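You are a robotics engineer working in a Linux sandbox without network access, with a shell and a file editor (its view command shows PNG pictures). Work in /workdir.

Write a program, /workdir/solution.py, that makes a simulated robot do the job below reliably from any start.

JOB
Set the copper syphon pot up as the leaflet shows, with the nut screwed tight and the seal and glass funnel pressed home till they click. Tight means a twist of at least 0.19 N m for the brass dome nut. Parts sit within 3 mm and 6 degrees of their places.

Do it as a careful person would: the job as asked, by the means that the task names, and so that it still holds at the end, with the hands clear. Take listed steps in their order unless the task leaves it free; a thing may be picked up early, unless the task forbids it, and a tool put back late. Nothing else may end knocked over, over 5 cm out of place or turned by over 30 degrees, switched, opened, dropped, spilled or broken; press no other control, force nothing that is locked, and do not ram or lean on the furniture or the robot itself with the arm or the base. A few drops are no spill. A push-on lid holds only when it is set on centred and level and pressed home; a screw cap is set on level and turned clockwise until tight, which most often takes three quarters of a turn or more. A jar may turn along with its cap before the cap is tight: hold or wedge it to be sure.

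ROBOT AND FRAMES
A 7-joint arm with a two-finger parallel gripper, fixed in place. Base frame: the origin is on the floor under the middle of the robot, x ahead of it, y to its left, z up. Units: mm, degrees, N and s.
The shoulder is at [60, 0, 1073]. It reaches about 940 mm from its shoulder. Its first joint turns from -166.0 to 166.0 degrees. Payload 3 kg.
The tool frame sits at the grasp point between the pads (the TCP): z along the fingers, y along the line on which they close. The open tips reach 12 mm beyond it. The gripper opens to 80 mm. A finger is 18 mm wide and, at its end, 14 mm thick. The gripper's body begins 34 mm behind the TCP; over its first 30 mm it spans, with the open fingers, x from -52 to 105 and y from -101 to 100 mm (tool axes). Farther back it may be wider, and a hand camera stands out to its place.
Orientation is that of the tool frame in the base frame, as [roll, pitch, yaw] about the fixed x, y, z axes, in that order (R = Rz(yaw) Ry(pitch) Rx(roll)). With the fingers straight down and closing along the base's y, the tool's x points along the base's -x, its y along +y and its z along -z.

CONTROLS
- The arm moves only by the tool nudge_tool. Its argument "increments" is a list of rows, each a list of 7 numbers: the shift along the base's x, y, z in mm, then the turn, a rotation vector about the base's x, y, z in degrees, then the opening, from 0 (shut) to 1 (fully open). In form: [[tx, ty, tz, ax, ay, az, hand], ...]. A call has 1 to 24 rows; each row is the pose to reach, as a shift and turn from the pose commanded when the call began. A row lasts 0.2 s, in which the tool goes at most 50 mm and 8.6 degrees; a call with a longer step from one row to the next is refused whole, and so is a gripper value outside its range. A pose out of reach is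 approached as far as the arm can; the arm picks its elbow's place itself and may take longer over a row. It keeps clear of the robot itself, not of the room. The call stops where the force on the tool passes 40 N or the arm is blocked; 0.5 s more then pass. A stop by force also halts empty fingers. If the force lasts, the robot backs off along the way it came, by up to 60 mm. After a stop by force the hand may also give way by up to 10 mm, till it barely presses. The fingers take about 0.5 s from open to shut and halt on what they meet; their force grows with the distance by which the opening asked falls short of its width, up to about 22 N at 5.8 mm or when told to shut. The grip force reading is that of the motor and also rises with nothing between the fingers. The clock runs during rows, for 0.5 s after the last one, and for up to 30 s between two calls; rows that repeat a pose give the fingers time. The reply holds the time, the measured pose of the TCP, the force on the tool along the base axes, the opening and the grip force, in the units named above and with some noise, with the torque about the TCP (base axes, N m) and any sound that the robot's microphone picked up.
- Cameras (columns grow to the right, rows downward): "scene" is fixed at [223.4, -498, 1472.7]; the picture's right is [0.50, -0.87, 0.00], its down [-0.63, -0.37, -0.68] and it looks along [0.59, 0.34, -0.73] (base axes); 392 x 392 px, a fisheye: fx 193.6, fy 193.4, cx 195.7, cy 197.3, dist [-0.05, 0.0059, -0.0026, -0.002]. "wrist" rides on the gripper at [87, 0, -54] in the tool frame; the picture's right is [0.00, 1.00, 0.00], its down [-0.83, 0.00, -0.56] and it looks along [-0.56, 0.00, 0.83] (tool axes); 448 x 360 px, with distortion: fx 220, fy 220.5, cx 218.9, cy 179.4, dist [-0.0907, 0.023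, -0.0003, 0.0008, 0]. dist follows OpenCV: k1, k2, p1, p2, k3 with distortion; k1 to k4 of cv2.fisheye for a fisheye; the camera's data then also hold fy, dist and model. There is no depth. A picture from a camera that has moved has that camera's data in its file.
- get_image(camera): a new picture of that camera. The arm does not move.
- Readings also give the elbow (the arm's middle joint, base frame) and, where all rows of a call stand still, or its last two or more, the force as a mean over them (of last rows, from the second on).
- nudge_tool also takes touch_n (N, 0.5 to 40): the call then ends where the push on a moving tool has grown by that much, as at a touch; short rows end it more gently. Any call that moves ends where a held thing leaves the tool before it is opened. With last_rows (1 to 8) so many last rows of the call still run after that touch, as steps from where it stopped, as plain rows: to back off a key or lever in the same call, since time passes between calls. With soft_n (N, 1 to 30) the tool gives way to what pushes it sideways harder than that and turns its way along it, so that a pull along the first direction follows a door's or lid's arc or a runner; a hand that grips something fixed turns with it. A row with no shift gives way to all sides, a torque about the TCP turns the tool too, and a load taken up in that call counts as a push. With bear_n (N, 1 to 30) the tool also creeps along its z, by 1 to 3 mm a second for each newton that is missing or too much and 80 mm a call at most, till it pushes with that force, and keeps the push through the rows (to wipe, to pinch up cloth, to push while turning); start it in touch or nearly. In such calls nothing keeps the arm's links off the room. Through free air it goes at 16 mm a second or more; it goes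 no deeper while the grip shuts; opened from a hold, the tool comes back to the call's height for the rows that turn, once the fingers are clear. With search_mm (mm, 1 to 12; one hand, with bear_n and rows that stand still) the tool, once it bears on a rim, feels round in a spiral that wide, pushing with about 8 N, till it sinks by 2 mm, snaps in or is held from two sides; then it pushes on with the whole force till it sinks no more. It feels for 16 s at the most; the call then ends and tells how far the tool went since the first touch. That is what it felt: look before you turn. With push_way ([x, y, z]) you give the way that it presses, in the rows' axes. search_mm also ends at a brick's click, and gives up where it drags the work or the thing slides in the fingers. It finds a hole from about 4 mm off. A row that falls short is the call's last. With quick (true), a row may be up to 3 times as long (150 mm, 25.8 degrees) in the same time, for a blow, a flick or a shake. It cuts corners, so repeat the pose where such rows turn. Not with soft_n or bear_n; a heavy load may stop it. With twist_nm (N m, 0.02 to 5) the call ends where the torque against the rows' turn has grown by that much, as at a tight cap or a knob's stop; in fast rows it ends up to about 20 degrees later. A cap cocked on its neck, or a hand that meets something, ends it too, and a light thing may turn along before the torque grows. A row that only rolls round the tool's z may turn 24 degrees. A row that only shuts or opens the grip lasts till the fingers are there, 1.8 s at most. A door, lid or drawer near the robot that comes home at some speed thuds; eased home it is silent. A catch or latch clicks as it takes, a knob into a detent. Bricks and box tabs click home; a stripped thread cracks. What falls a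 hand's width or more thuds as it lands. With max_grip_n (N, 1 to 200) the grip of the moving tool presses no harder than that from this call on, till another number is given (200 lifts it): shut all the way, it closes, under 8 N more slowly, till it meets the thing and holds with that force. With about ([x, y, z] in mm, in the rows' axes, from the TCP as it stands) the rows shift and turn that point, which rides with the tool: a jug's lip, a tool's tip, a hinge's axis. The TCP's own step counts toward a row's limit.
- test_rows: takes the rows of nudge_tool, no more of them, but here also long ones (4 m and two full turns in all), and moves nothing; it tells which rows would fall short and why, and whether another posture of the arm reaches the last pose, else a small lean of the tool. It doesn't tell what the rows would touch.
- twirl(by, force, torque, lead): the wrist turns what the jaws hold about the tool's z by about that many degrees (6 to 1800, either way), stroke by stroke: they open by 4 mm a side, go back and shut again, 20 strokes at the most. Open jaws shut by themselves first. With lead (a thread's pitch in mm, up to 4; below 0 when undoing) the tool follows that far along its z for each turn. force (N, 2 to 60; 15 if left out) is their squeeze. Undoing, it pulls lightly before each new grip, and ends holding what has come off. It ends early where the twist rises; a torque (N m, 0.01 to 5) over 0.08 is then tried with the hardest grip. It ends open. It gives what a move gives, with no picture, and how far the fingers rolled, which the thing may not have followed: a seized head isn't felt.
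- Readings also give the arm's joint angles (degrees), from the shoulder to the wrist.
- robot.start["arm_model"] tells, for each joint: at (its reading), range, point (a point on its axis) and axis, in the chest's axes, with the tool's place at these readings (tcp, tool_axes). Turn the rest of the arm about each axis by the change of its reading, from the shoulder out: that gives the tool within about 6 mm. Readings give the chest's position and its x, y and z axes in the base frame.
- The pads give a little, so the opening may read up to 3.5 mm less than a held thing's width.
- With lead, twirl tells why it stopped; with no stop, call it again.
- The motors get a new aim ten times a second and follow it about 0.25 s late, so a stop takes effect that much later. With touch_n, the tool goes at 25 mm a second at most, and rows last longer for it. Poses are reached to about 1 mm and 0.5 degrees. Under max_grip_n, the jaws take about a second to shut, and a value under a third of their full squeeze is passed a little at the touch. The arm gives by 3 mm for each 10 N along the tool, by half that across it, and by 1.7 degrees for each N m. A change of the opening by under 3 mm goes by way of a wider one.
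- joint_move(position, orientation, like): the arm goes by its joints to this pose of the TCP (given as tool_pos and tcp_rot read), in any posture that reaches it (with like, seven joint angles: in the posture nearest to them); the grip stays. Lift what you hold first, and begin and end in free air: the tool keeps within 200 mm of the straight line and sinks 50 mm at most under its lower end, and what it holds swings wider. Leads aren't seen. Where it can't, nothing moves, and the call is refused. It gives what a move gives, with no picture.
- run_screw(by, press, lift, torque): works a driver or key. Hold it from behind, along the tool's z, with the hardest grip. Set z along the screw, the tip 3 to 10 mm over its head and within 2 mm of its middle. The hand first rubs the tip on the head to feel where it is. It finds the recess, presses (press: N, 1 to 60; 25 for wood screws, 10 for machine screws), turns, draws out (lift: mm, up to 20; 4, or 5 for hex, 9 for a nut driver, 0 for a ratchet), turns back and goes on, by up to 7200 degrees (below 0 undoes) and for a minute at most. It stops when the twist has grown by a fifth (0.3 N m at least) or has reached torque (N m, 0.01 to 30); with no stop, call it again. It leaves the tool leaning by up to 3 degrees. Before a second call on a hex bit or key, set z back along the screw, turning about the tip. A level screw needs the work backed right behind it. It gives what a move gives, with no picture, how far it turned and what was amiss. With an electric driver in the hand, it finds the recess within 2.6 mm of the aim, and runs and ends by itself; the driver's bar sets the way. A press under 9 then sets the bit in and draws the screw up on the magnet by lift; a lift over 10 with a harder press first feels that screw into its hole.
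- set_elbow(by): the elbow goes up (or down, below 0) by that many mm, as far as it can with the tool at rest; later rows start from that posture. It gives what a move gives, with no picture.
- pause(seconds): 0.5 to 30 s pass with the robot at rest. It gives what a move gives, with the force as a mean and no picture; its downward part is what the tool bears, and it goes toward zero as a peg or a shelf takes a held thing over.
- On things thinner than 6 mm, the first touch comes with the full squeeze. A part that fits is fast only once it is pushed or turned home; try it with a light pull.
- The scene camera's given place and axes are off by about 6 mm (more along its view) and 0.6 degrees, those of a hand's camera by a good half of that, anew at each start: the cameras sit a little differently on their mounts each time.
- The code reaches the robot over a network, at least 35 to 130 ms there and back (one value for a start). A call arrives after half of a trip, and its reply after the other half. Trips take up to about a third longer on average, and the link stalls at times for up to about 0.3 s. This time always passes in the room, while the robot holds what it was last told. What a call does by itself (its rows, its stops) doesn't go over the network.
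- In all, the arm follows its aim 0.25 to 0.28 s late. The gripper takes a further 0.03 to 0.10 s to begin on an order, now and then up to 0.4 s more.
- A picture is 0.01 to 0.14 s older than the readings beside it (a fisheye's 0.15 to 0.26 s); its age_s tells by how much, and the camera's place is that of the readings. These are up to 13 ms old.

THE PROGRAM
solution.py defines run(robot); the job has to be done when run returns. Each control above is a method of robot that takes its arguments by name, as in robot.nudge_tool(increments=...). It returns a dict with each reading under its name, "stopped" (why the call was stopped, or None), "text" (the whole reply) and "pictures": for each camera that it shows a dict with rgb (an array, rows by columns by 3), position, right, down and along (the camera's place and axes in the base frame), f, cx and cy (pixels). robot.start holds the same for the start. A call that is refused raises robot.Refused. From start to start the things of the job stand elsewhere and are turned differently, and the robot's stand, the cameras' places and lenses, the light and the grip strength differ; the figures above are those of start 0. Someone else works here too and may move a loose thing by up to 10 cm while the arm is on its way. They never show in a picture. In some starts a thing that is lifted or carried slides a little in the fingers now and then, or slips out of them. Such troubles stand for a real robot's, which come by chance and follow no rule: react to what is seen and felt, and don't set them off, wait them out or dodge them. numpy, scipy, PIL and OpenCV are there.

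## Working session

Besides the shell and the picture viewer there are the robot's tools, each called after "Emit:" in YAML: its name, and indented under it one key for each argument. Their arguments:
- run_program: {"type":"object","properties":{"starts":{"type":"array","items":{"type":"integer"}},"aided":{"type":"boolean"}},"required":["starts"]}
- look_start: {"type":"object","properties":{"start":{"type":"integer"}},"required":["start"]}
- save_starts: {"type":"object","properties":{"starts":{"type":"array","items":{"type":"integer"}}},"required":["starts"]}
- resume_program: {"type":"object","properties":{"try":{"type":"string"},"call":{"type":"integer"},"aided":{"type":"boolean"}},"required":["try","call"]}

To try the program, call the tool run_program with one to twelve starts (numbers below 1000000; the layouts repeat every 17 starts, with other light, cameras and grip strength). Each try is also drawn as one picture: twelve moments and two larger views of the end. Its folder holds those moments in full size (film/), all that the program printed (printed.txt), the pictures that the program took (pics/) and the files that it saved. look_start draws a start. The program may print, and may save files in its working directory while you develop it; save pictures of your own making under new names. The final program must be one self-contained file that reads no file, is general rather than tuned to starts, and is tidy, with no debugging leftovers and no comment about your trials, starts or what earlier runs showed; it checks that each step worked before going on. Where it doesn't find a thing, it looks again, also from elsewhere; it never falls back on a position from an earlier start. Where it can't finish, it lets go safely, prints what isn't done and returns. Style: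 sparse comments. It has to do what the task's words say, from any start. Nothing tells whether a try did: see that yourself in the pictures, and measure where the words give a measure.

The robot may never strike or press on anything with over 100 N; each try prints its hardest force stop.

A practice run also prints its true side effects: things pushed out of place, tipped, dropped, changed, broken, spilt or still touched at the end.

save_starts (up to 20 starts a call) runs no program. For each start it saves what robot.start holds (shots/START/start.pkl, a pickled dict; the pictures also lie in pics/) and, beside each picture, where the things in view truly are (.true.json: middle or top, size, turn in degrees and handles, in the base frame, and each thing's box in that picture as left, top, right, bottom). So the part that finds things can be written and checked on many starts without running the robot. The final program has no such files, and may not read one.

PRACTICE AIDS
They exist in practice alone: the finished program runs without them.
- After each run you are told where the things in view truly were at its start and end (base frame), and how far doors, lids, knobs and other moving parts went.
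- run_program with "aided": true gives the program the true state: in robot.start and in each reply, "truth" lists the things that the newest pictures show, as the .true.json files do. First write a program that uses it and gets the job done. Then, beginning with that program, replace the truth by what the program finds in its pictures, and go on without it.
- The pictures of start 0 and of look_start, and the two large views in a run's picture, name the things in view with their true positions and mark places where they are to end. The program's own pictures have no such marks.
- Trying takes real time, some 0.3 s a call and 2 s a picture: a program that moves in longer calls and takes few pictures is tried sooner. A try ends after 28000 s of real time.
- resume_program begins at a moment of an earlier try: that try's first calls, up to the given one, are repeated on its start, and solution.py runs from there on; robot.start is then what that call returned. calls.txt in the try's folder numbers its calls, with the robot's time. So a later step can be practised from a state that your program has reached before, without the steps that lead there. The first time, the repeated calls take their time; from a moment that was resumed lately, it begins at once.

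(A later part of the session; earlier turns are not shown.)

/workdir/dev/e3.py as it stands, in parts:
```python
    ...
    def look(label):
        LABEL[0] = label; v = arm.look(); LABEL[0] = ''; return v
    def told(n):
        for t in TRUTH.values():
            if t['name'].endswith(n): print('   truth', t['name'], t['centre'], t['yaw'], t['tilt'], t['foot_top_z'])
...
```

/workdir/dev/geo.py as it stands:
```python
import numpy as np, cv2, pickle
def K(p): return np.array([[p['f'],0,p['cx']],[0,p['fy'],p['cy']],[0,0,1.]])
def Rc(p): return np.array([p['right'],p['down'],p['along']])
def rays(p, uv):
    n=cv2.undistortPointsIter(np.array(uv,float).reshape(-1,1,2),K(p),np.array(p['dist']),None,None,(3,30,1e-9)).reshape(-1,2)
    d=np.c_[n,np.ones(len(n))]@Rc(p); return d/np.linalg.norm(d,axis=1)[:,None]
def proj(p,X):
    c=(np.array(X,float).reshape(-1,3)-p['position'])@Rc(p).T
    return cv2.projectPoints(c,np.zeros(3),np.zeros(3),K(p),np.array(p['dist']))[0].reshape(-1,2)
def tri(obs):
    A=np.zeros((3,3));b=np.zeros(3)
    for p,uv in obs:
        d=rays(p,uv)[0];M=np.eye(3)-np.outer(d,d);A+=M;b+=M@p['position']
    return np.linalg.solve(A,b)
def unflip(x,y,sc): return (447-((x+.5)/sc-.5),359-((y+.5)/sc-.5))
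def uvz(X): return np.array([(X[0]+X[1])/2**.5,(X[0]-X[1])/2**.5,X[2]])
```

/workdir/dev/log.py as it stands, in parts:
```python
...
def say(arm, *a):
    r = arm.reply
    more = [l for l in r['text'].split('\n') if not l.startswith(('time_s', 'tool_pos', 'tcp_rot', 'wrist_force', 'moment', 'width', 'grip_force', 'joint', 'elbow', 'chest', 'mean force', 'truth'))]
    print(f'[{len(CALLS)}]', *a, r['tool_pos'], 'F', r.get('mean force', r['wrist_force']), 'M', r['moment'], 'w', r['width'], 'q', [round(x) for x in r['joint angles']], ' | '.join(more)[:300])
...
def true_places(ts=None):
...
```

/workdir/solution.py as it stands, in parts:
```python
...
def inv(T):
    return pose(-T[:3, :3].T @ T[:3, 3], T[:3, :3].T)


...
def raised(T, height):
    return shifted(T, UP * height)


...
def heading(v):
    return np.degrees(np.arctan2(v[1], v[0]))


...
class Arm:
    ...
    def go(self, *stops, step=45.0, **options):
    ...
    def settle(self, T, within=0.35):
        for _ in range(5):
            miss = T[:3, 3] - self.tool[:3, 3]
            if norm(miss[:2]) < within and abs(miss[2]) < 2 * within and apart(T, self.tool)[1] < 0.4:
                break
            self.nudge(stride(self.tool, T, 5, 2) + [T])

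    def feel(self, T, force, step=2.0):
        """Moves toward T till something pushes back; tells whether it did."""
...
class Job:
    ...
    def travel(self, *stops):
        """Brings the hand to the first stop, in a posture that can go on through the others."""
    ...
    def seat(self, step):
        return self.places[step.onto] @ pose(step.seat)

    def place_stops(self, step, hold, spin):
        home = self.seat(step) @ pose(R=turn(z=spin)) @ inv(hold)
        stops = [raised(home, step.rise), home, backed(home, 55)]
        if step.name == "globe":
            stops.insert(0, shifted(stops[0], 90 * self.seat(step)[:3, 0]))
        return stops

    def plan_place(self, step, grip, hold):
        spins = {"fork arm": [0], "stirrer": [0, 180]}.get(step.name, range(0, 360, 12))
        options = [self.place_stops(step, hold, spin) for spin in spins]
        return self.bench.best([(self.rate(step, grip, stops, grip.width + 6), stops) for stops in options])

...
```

```bash
cd /workdir; cat src/30_vision.py src/40_body.py src/50_arm.py
```

```text
# ---------------------------------------------------------------- vision

MOUNT = pose((86.8, 0, -54.1), np.array([[0, 1, 0], [-0.82681, 0, -0.56248], [-0.56248, 0, 0.82681]]).T)
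FINGER = [(0, 12), (0, -6), (6, -8), (12, -20), (0, -26), (0, -36), (26, -36), (26, -23), (14, -4), (14, 12)]


def sample(image, uv):
    flat = uv.reshape(-1, 2).astype(np.float32)
    rows = -(-len(flat) // 4096)
    grid = np.zeros((rows * 4096, 2), np.float32) if rows > 1 else np.zeros((max(1, len(flat)), 2), np.float32)
    grid[:len(flat)] = flat
    values = cv2.remap(image, grid.reshape(max(rows, 1), -1, 2), None, cv2.INTER_LINEAR)
    return values.reshape(len(grid), -1)[:len(flat)].reshape(*uv.shape[:-1], -1 if len(flat) else 3)


class View:
    """One hand-camera picture with its edge fields and the pose it was taken from."""

    def __init__(self, picture, tool, width, correction):
        self.rgb, self.tool, self.width = np.asarray(picture["rgb"]), tool, width
        self.focal = np.array([picture["f"], picture.get("fy", picture["f"])])
        self.centre = np.array([picture["cx"], picture["cy"]])
        self.dist = np.array(picture["dist"], float)
        axes = np.array([picture["right"], picture["down"], picture["along"]]).T
        self.given = pose(picture["position"], Rotation.from_matrix(axes).as_matrix())
        self.image = cv2.GaussianBlur(self.rgb.astype(np.float32), (0, 0), 0.6)
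        gx, gy = (cv2.Scharr(self.image, -1, *d, scale=1 / 32) for d in ((1, 0), (0, 1)))
        tensor = 0
        for weights in ((0.58, 0.58, 0.58), (1.4, -1.4, 0), (0.6, 0.6, -1.2)):
            x, y = gx @ np.float32(weights), gy @ np.float32(weights)
            tensor = tensor + np.dstack([x * x - y * y, 2 * x * y, x * x + y * y])
        self.gx, self.gy = gx, gy
        self.floor = (2.5 + 0.045 * cv2.GaussianBlur(self.image.mean(2), (0, 0), 6)) ** 2
        self.tensor = tensor / self.floor[..., None]
        self.correct(correction)

    def correct(self, correction):
        self.camera = self.given @ correction
        self.eye = self.camera[:3, 3]
        self.free = np.ones(self.rgb.shape[:2], np.uint8)
        for side, k in itertools.product((1, -1), ((0, 1, 2, 8, 9), (2, 3, 7, 8), (3, 4, 5, 6, 7))):
            corners = [(x, side * (self.width / 2 + FINGER[i][0]), FINGER[i][1]) for i in k for x in (-10, 10)]
            cv2.fillConvexPoly(self.free, cv2.convexHull(self.project(apply(self.tool, corners)).round().astype(np.int32)), 0)
        self.free[int(self.project(apply(self.tool, [(20, -50, -36)]))[0, 1]):] = 0
        self.free = cv2.erode(self.free, np.ones((5, 5), np.uint8), borderValue=0)
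        field = self.tensor[..., :2] / (self.tensor[..., 2:] + 1)
        self.field = np.dstack([field, np.ones_like(self.floor)]) * self.free[..., None]

    def project(self, points):
        c = (points - self.eye) @ self.camera[:3, :3]
        depth = np.maximum(c[..., 2], 1e-3)
        x, y = np.clip(c[..., 0] / depth, -3, 3), np.clip(c[..., 1] / depth, -3, 3)
        k1, k2, p1, p2 = self.dist[:4]
        r2 = x * x + y * y
        gain = 1 + r2 * (k1 + r2 * k2)
        u = x * gain + 2 * p1 * x * y + p2 * (r2 + 2 * x * x)
        v = y * gain + 2 * p2 * x * y + p1 * (r2 + 2 * y * y)
        return np.stack([u, v], -1) * self.focal + self.centre

    def rays(self, uv):
        """Unit rays in the camera's own axes."""
        K = np.array([[self.focal[0], 0, self.centre[0]], [0, self.focal[1], self.centre[1]], [0, 0, 1]])
        flat = cv2.undistortPointsIter(np.array(uv, float).reshape(-1, 1, 2), K, self.dist, None, None, (3, 30, 1e-9))
        return unit(np.c_[flat[:, 0], np.ones(len(flat))])

    def sees(self, points):
        return sample(self.field, self.project(points))[..., 2] > 0.99

    def outline(self, shape, T, others=(), spacing=2.5):
        """The body's unhidden edge points, with their normals in the picture."""
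        step = max(0.8, spacing * norm(apply(T, shape.middle) - self.eye) / self.focal[0])
        P, D = shape.edges(apply(inv(T), self.eye), step)
        P, D = apply(T, P), D @ T[:3, :3].T
        for other, place in others:
            back = inv(place)
            keep = ~other.hides(apply(back, P), apply(back, self.eye), 0.3)
            P, D = P[keep], D[keep]
        along = self.project(P + 0.1 * D) - self.project(P)
        keep = norm(along) > 0.025 * self.focal[0] / norm(P - self.eye)
        return P[keep], unit(along[keep])[:, ::-1] * [1, -1]

    def agreement(self, uv, normals, blur=0):
        """Sum of edge agreement and count of free points, over the last but one axis of uv."""
        field = cv2.GaussianBlur(self.field, (0, 0), blur) if blur else self.field
        f, (x, y) = sample(field, uv), np.moveaxis(normals, -1, 0)
        return (f[..., 0] * (x * x - y * y) + f[..., 1] * 2 * x * y).sum(-1), f[..., 2].sum(-1)

    def nearest_edges(self, P, normals, reach):
        """For each point, the offset in pixels to the picture's edge along its normal, and a weight."""
        steps = np.arange(-reach - 0.5, reach + 0.6, 0.5)
        t = sample(self.tensor, self.project(P)[:, None] + steps[:, None] * normals[:, None])
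        x, y = normals.T[:, :, None]
        aligned = t[..., 0] * (x * x - y * y) + t[..., 1] * 2 * x * y
        power = np.sqrt(np.maximum(aligned + t[..., 2], 0) / 2)
        before, here, after = power[:, :-2], power[:, 1:-1], power[:, 2:]
        merit = (np.maximum(aligned, 0) / (t[..., 2] + 1))[:, 1:-1] * ((here >= before) & (here > after))
        best = (merit * (1 + here) ** 0.3 * np.exp(-(steps[1:-1] / reach) ** 2)).argmax(1)
        at = np.arange(len(P)), best
        fine = 0.25 * (after[at] - before[at]) / np.maximum(2 * here[at] - before[at] - after[at], 1e-6)
        return steps[1:-1][best] + np.clip(fine, -0.25, 0.25), merit[at]


def freedom(shift, turns, R=np.eye(3)):
    """Columns are the moves (shift, turn) that a fit may make, each as large as its likely error."""
    spread = np.array([*shift, *turns], float)
    return (np.kron(np.eye(2), R) * spread)[:, spread > 0]


def moved(T, move, pivot):
    R = turn(*move[3:])
    return pose(pivot + move[:3] + R @ (T[:3, 3] - pivot), R @ T[:3, :3])


def slopes(view, P, normals, pivot):
    """How far each edge point moves along its normal for each mm and degree of the body's motion."""
    uv = view.project(P)
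    g = np.stack([((view.project(P + 0.05 * e) - uv) * normals).sum(1) / 0.05 for e in np.eye(3)], 1)
    return np.c_[g, np.radians(np.cross(P - pivot, g))]


def refine(shape, T, views, moves, others=(), pivot=None, prior=None, reaches=(3, 2.5, 2, 1.5, 1.5)):
    """Fits a pose to the edges; returns it, the share of edge points that match, and their number."""
    prior = T if prior is None else prior
    pivot = shape.middle if pivot is None else pivot
    matched = total = 0
    for reach in reaches:
        centre, J, r, w = apply(T, pivot), [], [], []
        for view in views:
            P, normals = view.outline(shape, T, others)
            keep = view.sees(P)
            if keep.sum() > 4:
                offset, weight = view.nearest_edges(P[keep], normals[keep], reach)
                J.append(slopes(view, P[keep], normals[keep], centre) @ moves)
                r.append(offset)
                w.append(weight)
        if not J:
            return T, 0.0, 0
        J, r, w = np.vstack(J), np.concatenate(r), np.concatenate(w)
        gone = np.linalg.pinv(moves) @ np.r_[centre - apply(prior, pivot), rotvec(T[:3, :3] @ prior[:3, :3].T)]
        x = np.zeros(len(gone))
        for scale in (reach, reach / 2, reach / 3, reach / 3):
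            weight = 0.5 * w / (1 + ((r - J @ x) / scale) ** 2)
            x = np.linalg.solve((J.T * weight) @ J + np.eye(len(x)), (J.T * weight) @ r - gone)
        T = moved(T, moves @ x, centre)
        matched, total = (np.minimum(1, 2 * w) * np.exp(-(r - J @ x) ** 2)).sum(), len(r)
    return T, matched / total, total


# ---------------------------------------------------------------- the robot's body

PALM = [(20, -34), (-20, -34), (-21, -50), (-31, -92), (-31, -100), (-20, -126), (20, -126), (31, -100), (31, -92), (21, -50)]
HAND_SKIN = Shape(
    Prism([PALM], -102, 102, axes=(0, 2, 1)),
    Prism([[(-53, -40), (-53, -92), (-20, -92), (-20, -40)]], -21, 21, axes=(0, 2, 1)),
    Prism([[(99, -45), (74, -61), (90, -84), (114, -68)]], -21, 21, axes=(0, 2, 1)),
    Prism([[(90, -66), (28, -94), (28, -106), (90, -80)]], -8, 8, axes=(0, 2, 1)),
    Prism([[(-32, -90), (32, -90), (32, 0), (-32, 0)]], -170, -122),
    Lathe([(0, -200), (48, -200), (48, -118), (0, -118)])).skin
FINGER_SKIN = Prism([FINGER[::-1]], -9.5, 9.5, axes=(1, 2, 0)).skin(4)


def aim(yaw, lean=0.0):
    """Hand orientation whose camera faces along yaw; a positive lean tips the fingers that way."""
    return turn(z=yaw) @ turn(y=-lean) @ np.diag([-1.0, 1.0, -1.0])


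def facing(T):
    """The hand's yaw, unwound so that the last joint stays within its range."""
    outward = heading(T[:2, 3]) + 45
    return outward + wrap(heading(T[:3, 1]) - 90 - outward)


def stride(A, B, step, degrees=5.0, eased=False):
    """Poses from A (left out) to B."""
    spin = facing(B) - facing(A)
    spin = wrap(spin) if abs(spin) > 320 else spin
    unspun = pose(B[:3, 3], turn(z=-spin) @ B[:3, :3])
    distance, angle = apart(A, unspun)
    count = max(distance / step, np.hypot(spin, angle) / degrees, 1e-3)
    shares = np.linspace(0, 1, int(np.ceil(count * 1.5 if eased else count)) + 1)[1:]
    poses = []
    for s in shares ** 2 * (3 - 2 * shares) if eased else shares:
        T = blend(A, unspun, s)
        poses.append(pose(T[:3, 3], turn(z=s * spin) @ T[:3, :3]))
    return poses


def backed(T, distance):
    return shifted(T, -distance * T[:3, 2])


def finger_points(width):
    finger = FINGER_SKIN + [0, width / 2, 0]
    return np.vstack([finger, finger * [1, -1, 1]])


class Chain:
    """The arm's kinematics."""
    GIRTH = np.array([35, 35, 50, 55, 52, 42, 35, 57, 57, 70])

    def __init__(self, start):
        model, chest = start["arm_model"], pose(start["chest position"], np.array(start["chest axes"]).T)
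        self.zero, self.range = np.array(model["at"]), np.array(model["range"])
        self.points, self.axes = apply(chest, model["point"]), unit(model["axis"]) @ chest[:3, :3].T
        self.tool = chest @ pose(model["tcp"], Rotation.from_matrix(np.array(model["tool_axes"]).T).as_matrix())
        self.shoulder = self.points[0]

    def forward(self, q):
        R, t, points, axes = np.eye(3), np.zeros(3), [], []
        for point, axis, angle in zip(self.points, self.axes, np.radians(q - self.zero)):
            points.append(R @ point + t)
            axes.append(R @ axis)
            R = R @ cv2.Rodrigues(axis * angle)[0]
            t = points[-1] - R @ point
        return pose(t, R) @ self.tool, np.array(points), np.array(axes)

    def solve(self, T, q, rounds=6):
        """The joint angles for T that lie nearest to q, or None."""
        for _ in range(rounds):
            X, points, axes = self.forward(q)
            miss = np.r_[T[:3, 3] - X[:3, 3], 200 * np.radians(rotvec(T[:3, :3] @ X[:3, :3].T))]
            if norm(miss) < 0.7:
                return q
            J = np.vstack([np.cross(axes, X[:3, 3] - points).T, 200 * axes.T])
            change = np.degrees(J.T @ np.linalg.solve(J @ J.T + 30 * np.eye(6), miss))
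            q = q + change * min(1, 20 / abs(change).max())
        return None

    def slack(self, q):
        return min((q - self.range[:, 0]).min(), (self.range[:, 1] - q).min(), q[3] - 40)

    def postures(self, T):
        """Elbow-up postures that reach T, the easiest first."""
        found, outward = [], heading(T[:3, 3] - self.shoulder)
        for elbow, forearm in itertools.product((0, 30, -30, 55, -55), (0, 130, -130)):
            roll = wrap(outward - facing(T) - forearm + 45) - 45
            q = self.solve(T, np.array([outward - 0.85 * elbow, 40, elbow, 90, forearm, 45, roll]), 30)
            if q is not None:
                q[4], q[6] = wrap(q[4]), wrap(q[6] + 45) - 45
                if self.slack(q) > 4:
                    found.append(q)
        return sorted(found, key=lambda q: abs(q[2]) + 0.3 * abs(q[4]))

    def links(self, q):
        """Centres of the balls, of radii GIRTH, that stand for the wrist and forearm."""
        T, points, axes = self.forward(q)
        wrist, along, across, roll = points[5], axes[4], axes[5], apply(T, (0, 0, -207))
        offsets = ((0, 0), (0, 80), (60, 80), (130, 75), (210, 0), (280, 0))
        return np.array([roll, roll - 35 * T[:3, 2], (roll + wrist) / 2,
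                         *(wrist - a * along + b * across for a, b in offsets), points[3]])

    def stretch(self, T):
        """How far the wrist is from the shoulder with the tool at T."""
        d = apply(T, (0, 0, -207)) - self.shoulder
        along = d @ T[:3, 2]
        return np.hypot(np.sqrt(d @ d - along ** 2) - 88, along)


# ---------------------------------------------------------------- moving the arm

class Trouble(Exception):
    """A step did not go as it should."""


class Arm:
    def __init__(self, robot):
        self.robot, self.chain, self.correction = robot, Chain(robot.start), np.eye(4)
        self.note(robot.start)
        self.opening = self.width

    def note(self, reply):
        self.reply, self.stopped = reply, reply["stopped"]
        self.tool = pose(reply["tool_pos"], Rotation.from_euler("xyz", reply["tcp_rot"], degrees=True).as_matrix())
        self.width, self.joints = reply["width"], np.array(reply["joint angles"])
        self.force = np.array(reply.get("mean force", reply["wrist_force"]))

    def rows(self, poses):
        hand = float(np.clip(self.opening / 80, 0, 1))
        return [[*(T[:3, 3] - self.tool[:3, 3]).tolist(), *rotvec(T[:3, :3] @ self.tool[:3, :3].T).tolist(), hand]
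                for T in poses]

    def nudge(self, poses, **options):
        self.note(self.robot.nudge_tool(increments=self.rows(poses), **options))

    def go(self, *stops, step=45.0, **options):
        poses = [T for A, B in zip((self.tool, *stops), stops) for T in stride(A, B, step, 7.5, eased=True)]
        for k in range(0, len(poses), 22):
            self.nudge(poses[k:k + 22], **options)
            if self.stopped:
                raise Trouble("the arm was stopped: " + self.stopped)
        distance, angle = apart(self.tool, stops[-1])
        if distance > 8 or angle > 4:
            raise Trouble("the arm fell short")

    def swing(self, q):
        """Changes posture in short legs, so that the hand's way is known."""
        for leg in np.linspace(self.joints, q, int(abs(q - self.joints).max() / 50) + 2)[1:]:
            T = self.chain.forward(leg)[0]
            angles = Rotation.from_matrix(T[:3, :3]).as_euler("xyz", degrees=True)
            self.note(self.robot.joint_move(position=T[:3, 3].tolist(), orientation=angles.tolist(), like=leg.tolist()))

    def settle(self, T, within=0.35):
        for _ in range(5):
            miss = T[:3, 3] - self.tool[:3, 3]
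            if norm(miss[:2]) < within and abs(miss[2]) < 2 * within and apart(T, self.tool)[1] < 0.4:
                break
            self.nudge(stride(self.tool, T, 5, 2) + [T])

    def feel(self, T, force, step=2.0):
        """Moves toward T till something pushes back; tells whether it did."""
        while norm(T[:3, 3] - self.tool[:3, 3]) > 1.5:
            poses = stride(self.tool, T, step)
            self.nudge(poses[:24], touch_n=force)
            if self.stopped or len(poses) <= 24:
                break
        return bool(self.stopped)

    def grip(self, opening, **options):
        self.opening = opening
        self.nudge([self.tool] * 3, **options)

    def weigh(self):
        self.note(self.robot.pause(seconds=0.8))
        return self.force

    def look(self):
        picture = self.robot.get_image(camera="wrist")["pictures"]["wrist"]
        return View(picture, self.tool, self.width, self.correction)
```

```bash
cd /workdir; cat src/60_bench.py src/70_job.py
```

```text
# ---------------------------------------------------------------- keeping clear

BACKDROP = Shape(Prism([[(135, 0), (520, 0), (520, 290), (290, 290)]], -30, 450, axes=(1, 2, 0)),
                 Prism([[(290, 0), (520, 0), (520, 290), (290, 290)]], -400, -30, axes=(1, 2, 0)))


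class Bench:
    """What stands on the table, and how much room it leaves the arm."""

    def __init__(self, chain):
        self.chain, self.places, self.table = chain, {}, TABLE_HEIGHT

    def things(self, *skip):
        return [(SHAPES[name], place) for name, place in self.places.items() if name not in skip]

    def gap(self, points, skip=(), girth=None):
        girth = np.zeros(len(points)) if girth is None else girth
        gap = min(60.0, (points[:, 2] - girth).min() - self.table)
        lo, hi = points.min(0), points.max(0)
        behind = [(BACKDROP, self.places["stand"])] if "stand" in self.places else []
        for shape, place in self.things(*skip) + behind:
            middle, reach = apply(place, shape.middle), gap + girth.max()
            if norm(middle - np.clip(middle, lo, hi)) - shape.radius < reach:
                local = apply(inv(place), points)
                near = ((local > shape.lo - reach) & (local < shape.hi + reach)).all(1)
                if near.any():
                    gap = min(gap, (shape.distance(local[near]) - girth[near]).min())
        return gap

    def room(self, T, width, name):
        """Clearance of the hand as it works on a part; its fingertips may come close to what is below."""
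        fingers = apply(T, finger_points(width))
        if self.gap(fingers, [name]) < 0.3:
            return -1.0
        return min(self.gap(apply(T, HAND_SKIN), [name]), 2 * self.gap(fingers + 10 * UP, [name]))

    def trace(self, stops, q):
        """The arm's clearances along a path and the posture at its end; no posture if the joints can't follow."""
        gaps = []
        for T in [stops[0]] + [T for A, B in zip(stops, stops[1:]) for T in stride(A, B, 20, 6)]:
            q = self.chain.solve(T, q)
            if q is None or (gaps and self.chain.slack(q) < 2):
                return np.array([-99.0]), None
            gaps.append(self.gap(self.chain.links(q), girth=Chain.GIRTH))
        return np.array(gaps), q

    def detours(self, A, B):
        def via(T, rise, inward):
            top = max(A[2, 3], B[2, 3]) + rise
            return shifted(T, np.r_[-inward * unit(T[:2, 3] - self.chain.shoulder[:2]), top - T[2, 3]])

        ways = [[A, B]]
        for rise, inward in itertools.product((0, 50, 110, 180, 260, 340), (0, 60, 130, 220)):
            a, b = via(A, rise, inward), via(B, rise, inward)
            ways += [[A, a, B], [A, b, B], [A, a, b, B]]
            if inward:
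                ways += [[A, via(A, rise, 0), b, B], [A, a, via(B, rise, 0), B]]
        ways = [way for way in ways if all(self.chain.stretch(T) < 714 for T in way)]
        return sorted(ways, key=lambda way: sum(apart(*leg)[0] + 30 for leg in zip(way, way[1:])))

    def route(self, A, q, stops, load):
        """A clear way from A to the first stop, in a posture that can go on through the other stops."""
        ends = [(T[:3, 3], 0.9 * self.gap(apply(T, load)) - 1) for T in (A, stops[0])]
        gaps = {}

        def clear(T, margin):
            key = T.round(3).tobytes()
            if key not in gaps:
                gaps[key] = self.gap(apply(T, load))
            return gaps[key] >= min(margin, *(gap + 0.1 * norm(T[:3, 3] - p) for p, gap in ends))

        ways, tries = self.detours(A, stops[0]), 0
        for margin, way in itertools.product((28, 14, 6), ways):
            if all(clear(T, margin) for leg in zip(way, way[1:]) for T in stride(*leg, 18, 6)[::-1]):
                room, there = self.trace(way, q)
                if there is not None and room.min() > min(15, room[0] - 2) and self.trace(stops, there)[0].min() > 12:
                    return way[1:]
                tries += 1
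                if tries > 9:
                    break
        return None

    def aloft(self, T, load):
        """A pose with the hand turned as at T, high over the table and near the robot."""
        out = T[:2, 3] - self.chain.shoulder[:2]
        drop = -(load @ T[2, :3]).min()
        return pose((*(self.chain.shoulder[:2] + unit(out) * min(norm(out), 620)), self.table + 420 + drop), T[:3, :3])

    def posture(self, stops):
        """A posture in which the arm can work through these stops, or None."""
        for q in self.chain.postures(stops[0]):
            gaps, end = self.trace(stops, q)
            if gaps.min() > 20 and min(self.chain.slack(q), self.chain.slack(end)) > 8:
                return q
        return None

    def best(self, options):
        """Of (merit, stops) pairs, the best that the arm can reach."""
        for merit, stops in sorted(options, key=lambda option: -option[0])[:30]:
            if self.posture(stops) is not None:
                return merit, stops
        return -99.0, None


# ---------------------------------------------------------------- the job

class Grip:
    """A way to hold a part: where, how wide it is there, the hand's lean and, unless it is round, the hand's yaws."""

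    def __init__(self, point, width, lean, back=0.0, yaws=None, play=0):
        self.point, self.width, self.lean, self.back, self.yaws, self.play = point, width, lean, back, yaws, play
        self.level = lean < 0
        self.wide = min(80, width + (10 if self.level else 18))


def grips(height, width, *leans, **options):
    return [Grip((0, 0, height), width, lean, **options) for lean in leans]


class Step:
    """One panel of the leaflet: a part is drawn `lift` upward and lowered by `rise` onto a point of another part."""

    def __init__(self, name, onto, seat, lift, rise, entry, ways):
        self.name, self.onto, self.seat, self.grips = name, onto, seat, ways
        self.lift, self.rise, self.entry = lift, rise, entry


STEPS = [
    Step("burner", "stand", (*HEARTH, 13), 40, 25, 6, grips(24, 56, 15, 22)),
    Step("wick holder", "burner", (0, 0, 24), 22, 30, 13, grips(29, 22, -60, -65, -55, back=4)),
    Step("snuffer", "wick holder", (0, 0, 24), 40, 30, 15, grips(17, 20, 10, 20)),
    Step("windscreen", "burner", (0, 0, 24), 40, 68, 8, grips(46, 56.8, 15, 22)),
    Step("fork arm", "stand", (*POST, 190), 45, 38, 19,
         [Grip((20.2, 0, 14), 68.3, 0, yaws=(90, -90)), Grip((30, 0, 14), 18, 0, yaws=(0, 180))]),
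    Step("nut", "stand", (*POST, 199), 45, 30, 10, grips(15, 25.6, 0)),
    Step("globe", "fork arm", (76, 0, -91), 60, 12.5, 7, grips(116, 56, 15, 22, 30)),
    Step("seal", "globe", (0, 0, 102), 40, 30, 10, grips(24, 42, 0)),
    Step("funnel", "seal", (0, 0, -78), 115, 118, 98, grips(200, 72, 22, 30)),
    Step("filter", "funnel", (0, 0, 100), 45, 130, 10, grips(99, 13, 12)),
    Step("lid", "funnel", (0, 0, 205), 40, 25, 5, grips(29, 16, 12, 20)),
    Step("stirrer", "stand", (*TUBE, 19), 40, 60, 42, grips(127, 4, 40, 50, 60, back=8, yaws=(0, 180), play=45)),
]


class Job:
    def __init__(self, robot):
        self.robot, self.arm = robot, Arm(robot)
        self.bench = Bench(self.arm.chain)
        self.places = self.bench.places
        self.held = self.hold = None

    def load(self):
        points = [HAND_SKIN, finger_points(max(self.arm.opening, self.arm.width))]
        return np.vstack(points + ([apply(self.hold, SHAPES[self.held].skin)] if self.held else []))

    def travel(self, *stops):
        """Brings the hand to the first stop, in a posture that can go on through the others."""
        arm, bench, load = self.arm, self.bench, self.load()
        way = bench.route(arm.tool, arm.joints, stops, load)
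        if way is None:
            q, high = bench.posture(stops), bench.aloft(stops[0], load)
            q = None if q is None else bench.trace([stops[0], high], q)[1]
            up = bench.route(arm.tool, arm.joints, [bench.aloft(arm.tool, load)], load)
            if q is None or up is None:
                raise Trouble("no clear way")
            arm.go(*up)
            arm.swing(q)
            way = bench.route(arm.tool, arm.joints, stops, load)
            if way is None:
                raise Trouble("no clear way")
        arm.go(*way, step=35 if self.held else 45)

    def rate(self, step, grip, stops, width, spent=0):
        strain = max(self.arm.chain.stretch(T) for T in stops)
        if strain > 712:
            return -99.0
        room = 18
        for T in (*stops[1:], stops[0], blend(stops[0], stops[1], 0.6)):
            room = min(room, self.bench.room(T, width, step.name)) if room > 0 else room
        spent += abs(wrap(facing(stops[1]) - heading(stops[1][:2, 3]) - 180 * grip.level))
        return room - 0.02 * spent - 0.15 * max(0, strain - 690)

    def pick_stops(self, step, grip, yaw):
        grasp = backed(pose(apply(self.places[step.name], grip.point), aim(yaw, grip.lean)), grip.back)
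        lifted = raised(grasp, step.lift)
        return [backed(grasp, 80), grasp, lifted, backed(lifted, 70)] if grip.level else [backed(grasp, 55), grasp, lifted]

    def plan_pick(self, step, grip):
        place = self.places[step.name]
        outward = heading(place[:2, 3] - self.arm.chain.shoulder[:2])
        if grip.yaws:
            choices = [(heading(place[:3, 0]) + yaw + off, 5 * abs(off))
                       for yaw in grip.yaws for off in range(-grip.play, grip.play + 1, 5)]
        else:
            choices = [(outward + off, 0) for off in (range(132, 229, 3) if grip.level else range(-108, 200, 6))]
        options = [(self.pick_stops(step, grip, yaw), spent) for yaw, spent in choices]
        return self.bench.best([(self.rate(step, grip, stops, grip.wide, spent), stops) for stops, spent in options])

    def seat(self, step):
        return self.places[step.onto] @ pose(step.seat)

    def place_stops(self, step, hold, spin):
        home = self.seat(step) @ pose(R=turn(z=spin)) @ inv(hold)
        stops = [raised(home, step.rise), home, backed(home, 55)]
        if step.name == "globe":
            stops.insert(0, shifted(stops[0], 90 * self.seat(step)[:3, 0]))
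        return stops

    def plan_place(self, step, grip, hold):
        spins = {"fork arm": [0], "stirrer": [0, 180]}.get(step.name, range(0, 360, 12))
        options = [self.place_stops(step, hold, spin) for spin in spins]
        return self.bench.best([(self.rate(step, grip, stops, grip.width + 6), stops) for stops in options])

    def expected_hold(self, step, grip, grasp):
        place = self.places[step.name]
        if grip.play:
            place = pose(place[:3, 3], turn(z=facing(grasp)))
        return inv(grasp) @ place

    def plan(self, step):
        """The grip that leaves most room both where the part stands and where it goes."""
        best = (-50, None, None)
        for grip in step.grips:
            merit, stops = self.plan_pick(step, grip)
            if merit > best[0]:
                merit = min(merit, self.plan_place(step, grip, self.expected_hold(step, grip, stops[1]))[0])
                best = max(best, (merit, grip, stops), key=lambda option: option[0])
            if best[0] > 7:
                break
        return best
```

```bash
cd /workdir; cat dev/log.py dev/e3.py dev/load.py dev/show.py dev/p.sh
```

```text
# ---- dev logging
import pickle, os
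SHOTS, CALLS, TRUTH, LABEL = [], [], {}, ['']
class Spy:
    def __init__(s, robot):
        s._r = robot; s.start = robot.start; s.Refused = robot.Refused; s.last = robot.start; s._truth(robot.start)
    def _truth(s, r):
        for t in r.get('truth') or []: TRUTH[t['name']] = t
    def __getattr__(s, n):
        f = getattr(s._r, n)
        def g(**kw):
            r = f(**kw); s._truth(r)
            if n == 'get_image':
                SHOTS.append(dict(name=LABEL[0], pic=r['pictures'][kw['camera']], p=np.array(s.last['tool_pos']), R=Rotation.from_euler('xyz', s.last['tcp_rot'], degrees=True).as_matrix(), width=s.last['width'], truth=dict(TRUTH), fresh=[t['name'] for t in r.get('truth') or []], call=len(CALLS)))
            elif 'tool_pos' in r: s.last = r
            CALLS.append((n, LABEL[0], kw, {k: v for k, v in r.items() if k not in ('pictures', 'truth')}))
            return r
        return g
def dump(**extra):
    pickle.dump(SHOTS, open('shots.pkl', 'wb')); pickle.dump(CALLS, open('calls.pkl', 'wb')); pickle.dump(extra, open('extra.pkl', 'wb'))
def say(arm, *a):
    r = arm.reply
    more = [l for l in r['text'].split('\n') if not l.startswith(('time_s', 'tool_pos', 'tcp_rot', 'wrist_force', 'moment', 'width', 'grip_force', 'joint', 'elbow', 'chest', 'mean force', 'truth'))]
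    print(f'[{len(CALLS)}]', *a, r['tool_pos'], 'F', r.get('mean force', r['wrist_force']), 'M', r['moment'], 'w', r['width'], 'q', [round(x) for x in r['joint angles']], ' | '.join(more)[:300])
KEY = {'holder': 'wick holder', 'arm': 'fork arm'}
def true_places(ts=None):
    d = {}
    for t in (ts or TRUTH).values():
        n = t['name'].split()[-1]; n = KEY.get(n, n)
        if n in SHAPES:
            R = turn(z=t['yaw']); d[n] = pose(np.array(t['centre']) - R @ SHAPES[n].middle, R)
            if t['tilt'] < 1: d[n][2, 3] = t['foot_top_z'][0]
    return d

TODO = range(4, 12)
PUSH = {'nut': (5,), 'seal': (8, 15, 25), 'funnel': (8, 15, 25)}
def run(robot):
    j = Job(Spy(robot)); arm = j.arm; W = j.places
    def look(label):
        LABEL[0] = label; v = arm.look(); LABEL[0] = ''; return v
    def told(n):
        for t in TRUTH.values():
            if t['name'].endswith(n): print('   truth', t['name'], t['centre'], t['yaw'], t['tilt'], t['foot_top_z'])
    try:
        if arm.tool[2, 3] < 1140: arm.go(pose((*arm.tool[:2, 3], 1150), arm.tool[:3, :3]))
        arm.go(pose((400, 400, 1200), aim(45))); look('over')
        W.update(true_places())
        W['stand'] = pose((535, 493, 750), turn(z=-45))
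        for k, v in ON_BOARD.items():
            if k not in W: W[k] = W['board'] @ pose(v)
        def do(st):
            print('=====', st.name, 'call', len(CALLS))
            for _ in range(3):
                m, g, stops = j.plan(st); arm.opening = g.wide
                j.travel(*stops); look(st.name + ' ready'); told(st.name)
                new = true_places()[st.name]; d = apart(new, W[st.name])[0]; W[st.name] = new
                if d < 2.5: break
                print('MOVED', d)
            stops = j.pick_stops(st, g, facing(stops[1]))
            arm.settle(stops[0])
            if arm.feel(backed(stops[1], 3), 4, 5): say(arm, 'touched on approach')
            arm.settle(stops[1]); say(arm, 'at grasp', stops[1][:3, 3].round(1))
            arm.grip(0); say(arm, 'shut')
            j.hold = j.expected_hold(st, g, arm.tool); j.hold[1, 3] = (j.expected_hold(st, g, stops[1]))[1, 3]; j.held = st.name; del W[st.name]
            arm.go(*stops[2:], step=12); say(arm, 'lifted', arm.weigh()); look(st.name + ' held'); told(st.name)
            m, stops = j.plan_place(st, g, j.hold)
            j.travel(*stops); say(arm, 'hover'); look(st.name + ' hover'); told(st.name)
            if st.name == 'globe': arm.settle(stops[0]); arm.feel(stops[1], 4, 5); say(arm, 'slid in')
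            home = stops[-2]
            arm.go(raised(home, min(st.rise, st.entry + 5)), step=15); arm.settle(raised(home, min(st.rise, st.entry + 4))); say(arm, 'entry', home[:3, 3].round(1)); look(st.name + ' entry'); told(st.name)
            arm.feel(raised(home, -8), 3); say(arm, 'felt', (arm.tool[:3, 3] - home[:3, 3]).round(1), arm.weigh()); look(st.name + ' felt'); told(st.name)
            rel = lambda: (arm.tool[:3, 3] - home[:3, 3]).round(1)
            if rel()[2] > 3 and st.name in ('fork arm', ):
                arm.nudge([arm.tool] * 5, bear_n=8, search_mm=3, push_way=[0, 0, -1]); say(arm, 'searched', rel())
            for f in PUSH.get(st.name, ()):
                if 'click' in arm.reply['text']: break
                arm.nudge([arm.tool] * 10, bear_n=f, push_way=[0, 0, -1]); say(arm, 'bear', f, rel()); look(st.name + ' bear'); told(st.name)
            if st.name == 'nut':
                told('arm')
                arm.nudge([pose(arm.tool[:3, 3], turn(z=-15 * k) @ arm.tool[:3, :3]) for k in range(1, 9)], bear_n=6); say(arm, 'turned', rel()); look('nut turned'); told('nut'); told('arm')
            for _ in range(5):
                if arm.weigh()[2] < 1: break
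                arm.nudge([raised(arm.tool, arm.force[2] / 3.5)] * 3); say(arm, 'eased', rel())
            if st.name == 'nut':
                for _ in range(2):
                    arm.note(arm.robot.twirl(by=1700, force=20, torque=0.26, lead=1.25)); say(arm, 'twirl', rel(), arm.reply['tcp_rot']); look('nut twirl'); told('nut'); told('arm'); told('stand')
            arm.grip(min(80, g.width + 8)); say(arm, 'opened', (arm.tool[:3, 3] - home[:3, 3]).round(1))
            look(st.name + ' open'); told(st.name)
            W[st.name] = j.seat(st) if not g.play else home @ j.hold; j.held = None
            arm.go(backed(arm.tool, 55), step=15); look(st.name + ' done'); told(st.name)
            if st.name != 'fork arm': W[st.name] = true_places()[st.name]
            if st.name == 'nut': W['fork arm'] = true_places()['fork arm']
        for st in [STEPS[k] for k in TODO]:
            for _ in range(3):
                try: do(st); break
                except Trouble as e:
                    say(arm, 'TROUBLE', e)
                    if 'left the tool' not in str(e): return
                    j.held = None; arm.opening = 80; arm.go(raised(arm.tool, 40)); look('lost'); told(st.name); W[st.name] = true_places()[st.name]
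    except Trouble as e: say(arm, 'TROUBLE', e)
    finally: dump()
import glob, pickle, sys, time
for _f in sorted(glob.glob('/workdir/src/[1-8]*.py')): exec(compile(open(_f).read(),_f,'exec'))
def old_views(run):
    S=pickle.load(open(run+'/shots.pkl','rb')); x=np.load(run+'/cal.npy')
    C=pose(x[:3],turn(*x[3:]).T)
    return [View(s['pic'],pose(s['p'],s['R']),80,C) for s in S],S[-1]['truth']
def overlay(view,shape,T,others=(),size=420,label=''):
    P,n=view.outline(shape,T,others); k=view.sees(P); uv=view.project(P)
    if k.sum()<3: k[:]=True
    if len(uv)==0: uv=view.project(apply(T,shape.skin)); k=np.ones(len(uv),bool)
    lo,hi=uv[k].min(0),uv[k].max(0); c=(lo+hi)/2; h=max((hi-lo).max()/2+8,20); sc=size/(2*h)
    M=np.array([[-sc,0,size/2+sc*c[0]],[0,-sc,size/2+sc*c[1]]])
    im=cv2.warpAffine(view.rgb,M,(size,size),flags=cv2.INTER_CUBIC)
    for p,ok in zip(uv@M[:,:2].T+M[:,2],k): cv2.circle(im,tuple((np.clip(p,-999,9999)*16).round().astype(int).tolist()),16,(0,255,255) if ok else (255,0,255),-1,cv2.LINE_AA,4)
    cv2.putText(im,label,(3,14),0,.45,(0,0,0),3);cv2.putText(im,label,(3,14),0,.45,(255,255,0),1)
    return im
def sheet(ims,cols=4,f='/workdir/tmp/s.png'):
    ims=list(ims)
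    while len(ims)%cols: ims.append(np.zeros_like(ims[0]))
    cv2.imwrite(f,np.vstack([np.hstack(ims[i:i+cols]) for i in range(0,len(ims),cols)])[...,::-1])
KEY={'holder':'wick holder','arm':'fork arm'}
def true_pose(t):
    n=t['name'].split()[-1]; n=KEY.get(n,n)
    if n not in SHAPES: return n,None
    R=turn(z=t['yaw']); return n,pose(np.array(t['centre'])-R@SHAPES[n].middle,R)
def true_poses(ts):
    d={n:T for n,T in map(true_pose,ts) if T is not None}
    for t in ts:
        n,T=true_pose(t)
        if T is not None and t['tilt']<1: d[n][2,3]=t['foot_top_z'][0]
    return d
import sys, pickle, cv2, numpy as np
run=sys.argv[1]; sc=float(sys.argv[2]); cols=int(sys.argv[3])
S=pickle.load(open(f'{run}/shots.pkl','rb'))
idx=[int(x) for x in sys.argv[4:]] or range(len(S))
ims=[]
for i in idx:
    im=cv2.resize(S[i]['pic']['rgb'][::-1,::-1],None,fx=sc,fy=sc,interpolation=cv2.INTER_CUBIC).copy()
    cv2.putText(im,f"{i} {S[i]['name'] or ''}",(5,15),0,0.5,(0,255,255),1); ims.append(im)
while len(ims)%cols: ims.append(np.zeros_like(ims[0]))
cv2.imwrite('/workdir/tmp/s.png',np.vstack([np.hstack(ims[i:i+cols]) for i in range(0,len(ims),cols)])[...,::-1])
#!/bin/bash
sed -E 's/ q \[[^]]*\]//; s/the commanded pose is now the measured one//; s/the tool went since the first touch/went/' /workdir/runs/$1*/printed.txt | cut -c1-${2:-260}
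```

```bash
cd /workdir; ls start0 start0/pics pics tmp runs/018_start0 | head -100; cat dev/lay.py dev/ba.py; cat shots/0/pics/*wrist*.true.json | head -60
```

```text
pics:

runs/018_start0:
calls.pkl
calls.txt
extra.pkl
film
film.png
pics
printed.txt
shots.pkl
solution.py

start0:
pics

start0/pics:
000_scene.json
000_scene.png
000_wrist.json
000_wrist.png

tmp:
W5.pkl
a.py
b.py
s.png
s2.png
w0.png
w1.png
exec(open('/workdir/dev/load.py').read())
import json
def layout(s):
    t={x['name']:x for c in('wrist','scene') for x in json.load(open(f'/workdir/shots/{s}/pics/000_{c}.true.json'))['things']}
    W=true_poses(t.values()); g=W['globe']; R=g[:3,:3]
    W['board']=pose(g[:3,3]-R@np.array(ON_BOARD['globe']),R)
    for k,v in ON_BOARD.items(): W[k]=W['board']@pose(v)
    W['stand']=pose((535,493,750),turn(z=-45)); return W
class Fake:
    def __init__(s,n): s.start=pickle.load(open(f'/workdir/shots/{n}/start.pkl','rb'))
ch=Chain(Fake(0).start)
import sys; sys.path.insert(0,'/workdir/dev')
from geo import *
from scipy.spatial.transform import Rotation as Rot
from scipy.optimize import least_squares
R0=np.array([[0,1,0],[-.8268,0,-.5625],[-.5625,0,.8268]]);T0=np.array([86.8,0,-54.1])
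def feats(p):
    g=cv2.cvtColor(p['rgb'],cv2.COLOR_RGB2GRAY); g=cv2.resize(g,None,fx=2,fy=2,interpolation=cv2.INTER_CUBIC)
    m=np.full(g.shape,255,np.uint8); m[470:,:300]=0; m[470:,580:]=0; m[670:]=0
    k,d=cv2.SIFT_create(contrastThreshold=0.02,enable_precise_upscale=True).detectAndCompute(g,m)
    return (np.array([a.pt for a in k])+.5)/2-.5,d
def matches(P):
    F=[feats(p) for p in P]; I=[];J=[];A=[];B=[]
    for i in range(len(P)):
        for j in range(i):
            mm=cv2.BFMatcher().knnMatch(F[i][1],F[j][1],k=2)
            mm=[a for a,b in mm if a.distance<.7*b.distance]
            if len(mm)<8: continue
            I+=[i]*len(mm);J+=[j]*len(mm);A+=list(rays(P[i],F[i][0][[m.queryIdx for m in mm]])@Rc(P[i]).T);B+=list(rays(P[j],F[j][0][[m.trainIdx for m in mm]])@Rc(P[j]).T)
    return [np.array(x) for x in (I,J,A,B)]
def corr(p,x):
    R=Rc(p); q=dict(p); q['position']=p['position']+R.T@x[:3]; R2=Rot.from_rotvec(x[3:6],degrees=True).as_matrix()@R
    q['right'],q['down'],q['along']=R2
    return q
def res(Q,M):
    I,J,A,B=M; R=np.array([Rc(q) for q in Q]); C=np.array([q['position'] for q in Q])
    da=np.einsum('ni,nij->nj',A,R[I]);db=np.einsum('ni,nij->nj',B,R[J]); t=C[J]-C[I]
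    na,nb=np.cross(t,da),np.cross(t,db)
    return 220*(na*db).sum(1)/np.sqrt((na**2).sum(1)+(nb**2).sum(1))
def fit(P,M,n=6):
    x=np.zeros(n)
    for sc in (3,1,.4):
        k=abs(res([corr(p,x) for p in P],M))<sc*4; M2=[m[k] for m in M]
        s=least_squares(lambda x:res([corr(p,x) for p in P],M2),x,loss='cauchy',f_scale=sc,diff_step=None); x=s.x
    r=s.fun; sd=np.sqrt(np.diag(np.linalg.inv(s.jac.T@s.jac)))*.3
    print(x.round(2),sd.round(2),len(r),np.median(abs(r)).round(3))
    return x
def calibrated(run):
    import os
    S=pickle.load(open(run+'/shots.pkl','rb')); f=run+'/cal.npy'
    if not os.path.exists(f):
        P=[s['pic'] for s in S]; np.save(f,fit(P,matches(P)))
    x=np.load(f)
    for s in S: s['pic']=corr(s['pic'],x)
    return S
if __name__=='__main__':
    S=pickle.load(open(sys.argv[1]+'/shots.pkl','rb')); P=[s['pic'] for s in S]
    M=matches(P)
    x=fit(P,M); np.save(sys.argv[1]+'/cal.npy',x)
    P2=[];P3=[]
    for s in S:
        q=dict(s['pic']); q['position']=s['p']+s['R']@T0; P3.append(dict(q)); q['right'],q['down'],q['along']=R0@s['R'].T; P2.append(q)
    fit(P2,M); fit(P3,M)
{"time_s": 0.0, "things": [{"name": "copper spirit burner", "centre": [637.0, 396.0, 769.0], "size": [56.0, 56.0, 38.0], "yaw": -35.0, "tilt": 0, "foot_top_z": [750.0, 788.0], "box": [167, 259, 189, 281]}, {"name": "white wick holder", "centre": [415.0, 712.0, 775.0], "size": [22.0, 22.0, 39.0], "yaw": -25.0, "tilt": 0, "foot_top_z": [756.0, 795.0], "box": [315, 204, 328, 218]}, {"name": "steel snuffer", "centre": [492.0, 338.0, 761.0], "size": [20.0, 20.0, 23.0], "yaw": -68.0, "tilt": 0, "foot_top_z": [750.0, 773.0], "box": [141, 225, 151, 237]}, {"name": "steel windscreen", "centre": [672.0, 263.0, 777.0], "size": [57.0, 57.0, 54.0], "yaw": -36.0, "tilt": 0, "foot_top_z":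 [750.0, 804.0], "box": [116, 268, 144, 296]}, {"name": "copper fork arm", "centre": [318.0, 610.0, 754.0], "size": [114.0, 66.0, 9.0], "yaw": -32.0, "tilt": 0, "foot_top_z": [750.0, 759.0], "box": [249, 135, 303, 190]}, {"name": "collared glass globe", "centre": [491.0, 700.0, 818.0], "size": [80.0, 80.0, 112.0], "yaw": -25.0, "tilt": 0, "foot_top_z": [762.0, 874.0], "box": [292, 225, 331, 254]}, {"name": "white cloth filter", "centre": [347.0, 750.0, 803.0], "size": [38.0, 38.0, 95.0], "yaw": -25.0, "tilt": 0, "foot_top_z": [755.0, 850.0], "box": [340, 172, 378, 212]}, {"name": "copper syphon lid", "centre": [757.0, 378.0, 764.0], "size": [75.0, 75.0, 28.0], "yaw": -56.0, "tilt": 0, "foot_top_z": [750.0, 778.0], "box": [164, 283, 190, 300]}, {"name": "round handled stirrer", "centre": [470.0, 763.0, 823.0], "size": [22.0, 10.0, 140.0], "yaw": -25.0, "tilt": 0, "foot_top_z": [753.0, 893.0], "box": [333, 224, 371, 279]}, {"name": "brass dome nut", "centre": [420.0, 578.0, 761.0], "size": [26.0, 26.0, 22.0], "yaw": -54.0, "tilt": 0, "foot_top_z": [750.0, 772.0], "box": [249, 199, 262, 214]}, {"name": "red rubber seal", "centre": [451.0, 400.0, 760.0], "size": [42.0, 42.0, 20.0], "yaw": -37.0, "tilt": 0, "foot_top_z": [750.0, 770.0], "box": [160, 210, 180, 228]}, {"name": "small glass funnel", "centre": [415.0, 771.0, 877.0], "size": [72.0, 72.0, 210.0], "yaw": -25.0, "tilt": 0, "foot_top_z": [772.0, 982.0], "box": [362, 239, 452, 328]}, {"name": "walnut syphon stand", "centre": [535.0, 493.0, 854.0], "size": [176.0, 116.0, 209.0], "yaw": -45.0, "tilt": 0, "foot_top_z": [750.0, 959.0], "box": [175, 213, 256, 329]}, {"name": "beech drying board", "centre": [442.0, 736.0, 810.0], "size": [230.0, 112.0, 120.0], "yaw": -25.0, "tilt": 0, "foot_top_z": [750.0, 870.0], "box": [276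, 161, 387, 252]}]}
```

View /workdir/start0/pics/000_scene.png

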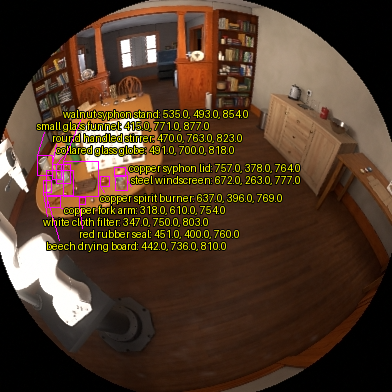

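```bash
cd /workdir; python3 - <<'E'
s=open('dev/e3.py').read()
s=s.replace("""            m, stops = j.plan_place(st, g, j.hold)
            j.travel(*stops); say(arm, 'hover'); look(st.name + ' hover'); told(st.name)
""","""            m, stops = j.plan_place(st, g, j.hold)
            j.travel(*stops); say(arm, 'hover'); look(st.name + ' hover'); told(st.name); told(st.onto)
            W[st.onto] = true_places()[st.onto]
            spin = heading((inv(j.seat(st)) @ raised(stops[-2], 0) @ j.hold)[:3, 0])
            stops = j.place_stops(st, j.hold, 0 if st.name == 'fork arm' else spin)
""")
s=s.replace("arm.go(raised(home, min(st.rise, st.entry + 5)), step=15); arm.settle(raised(home, min(st.rise, st.entry + 4)))","arm.feel(raised(home, min(st.rise, st.entry + 9)), 3, 5); arm.settle(raised(home, min(st.rise, st.entry + 8)))")
s=s.replace("if rel()[2] > 3 and st.name in ('fork arm', ):","if rel()[2] > {'fork arm': 3, 'nut': 8.7, 'seal': 8.5, 'funnel': 80}.get(st.name, 999):")
s=s.replace("bear_n=8, search_mm=3,","bear_n=6, search_mm=3,")
s=s.replace("PUSH = {'nut': (5,), 'seal': (8, 15, 25), 'funnel': (8, 15, 25)}","PUSH = {'nut': (5,), 'seal': (5, 9, 13, 17, 22, 28), 'funnel': (5, 9, 13, 17, 22, 28)}")
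open('dev/e3.py','w').write(s)
E
cat src/[1-7]*.py dev/log.py dev/e3.py > solution.py; python3 -m py_compile solution.py
```

```text
(no output)
```

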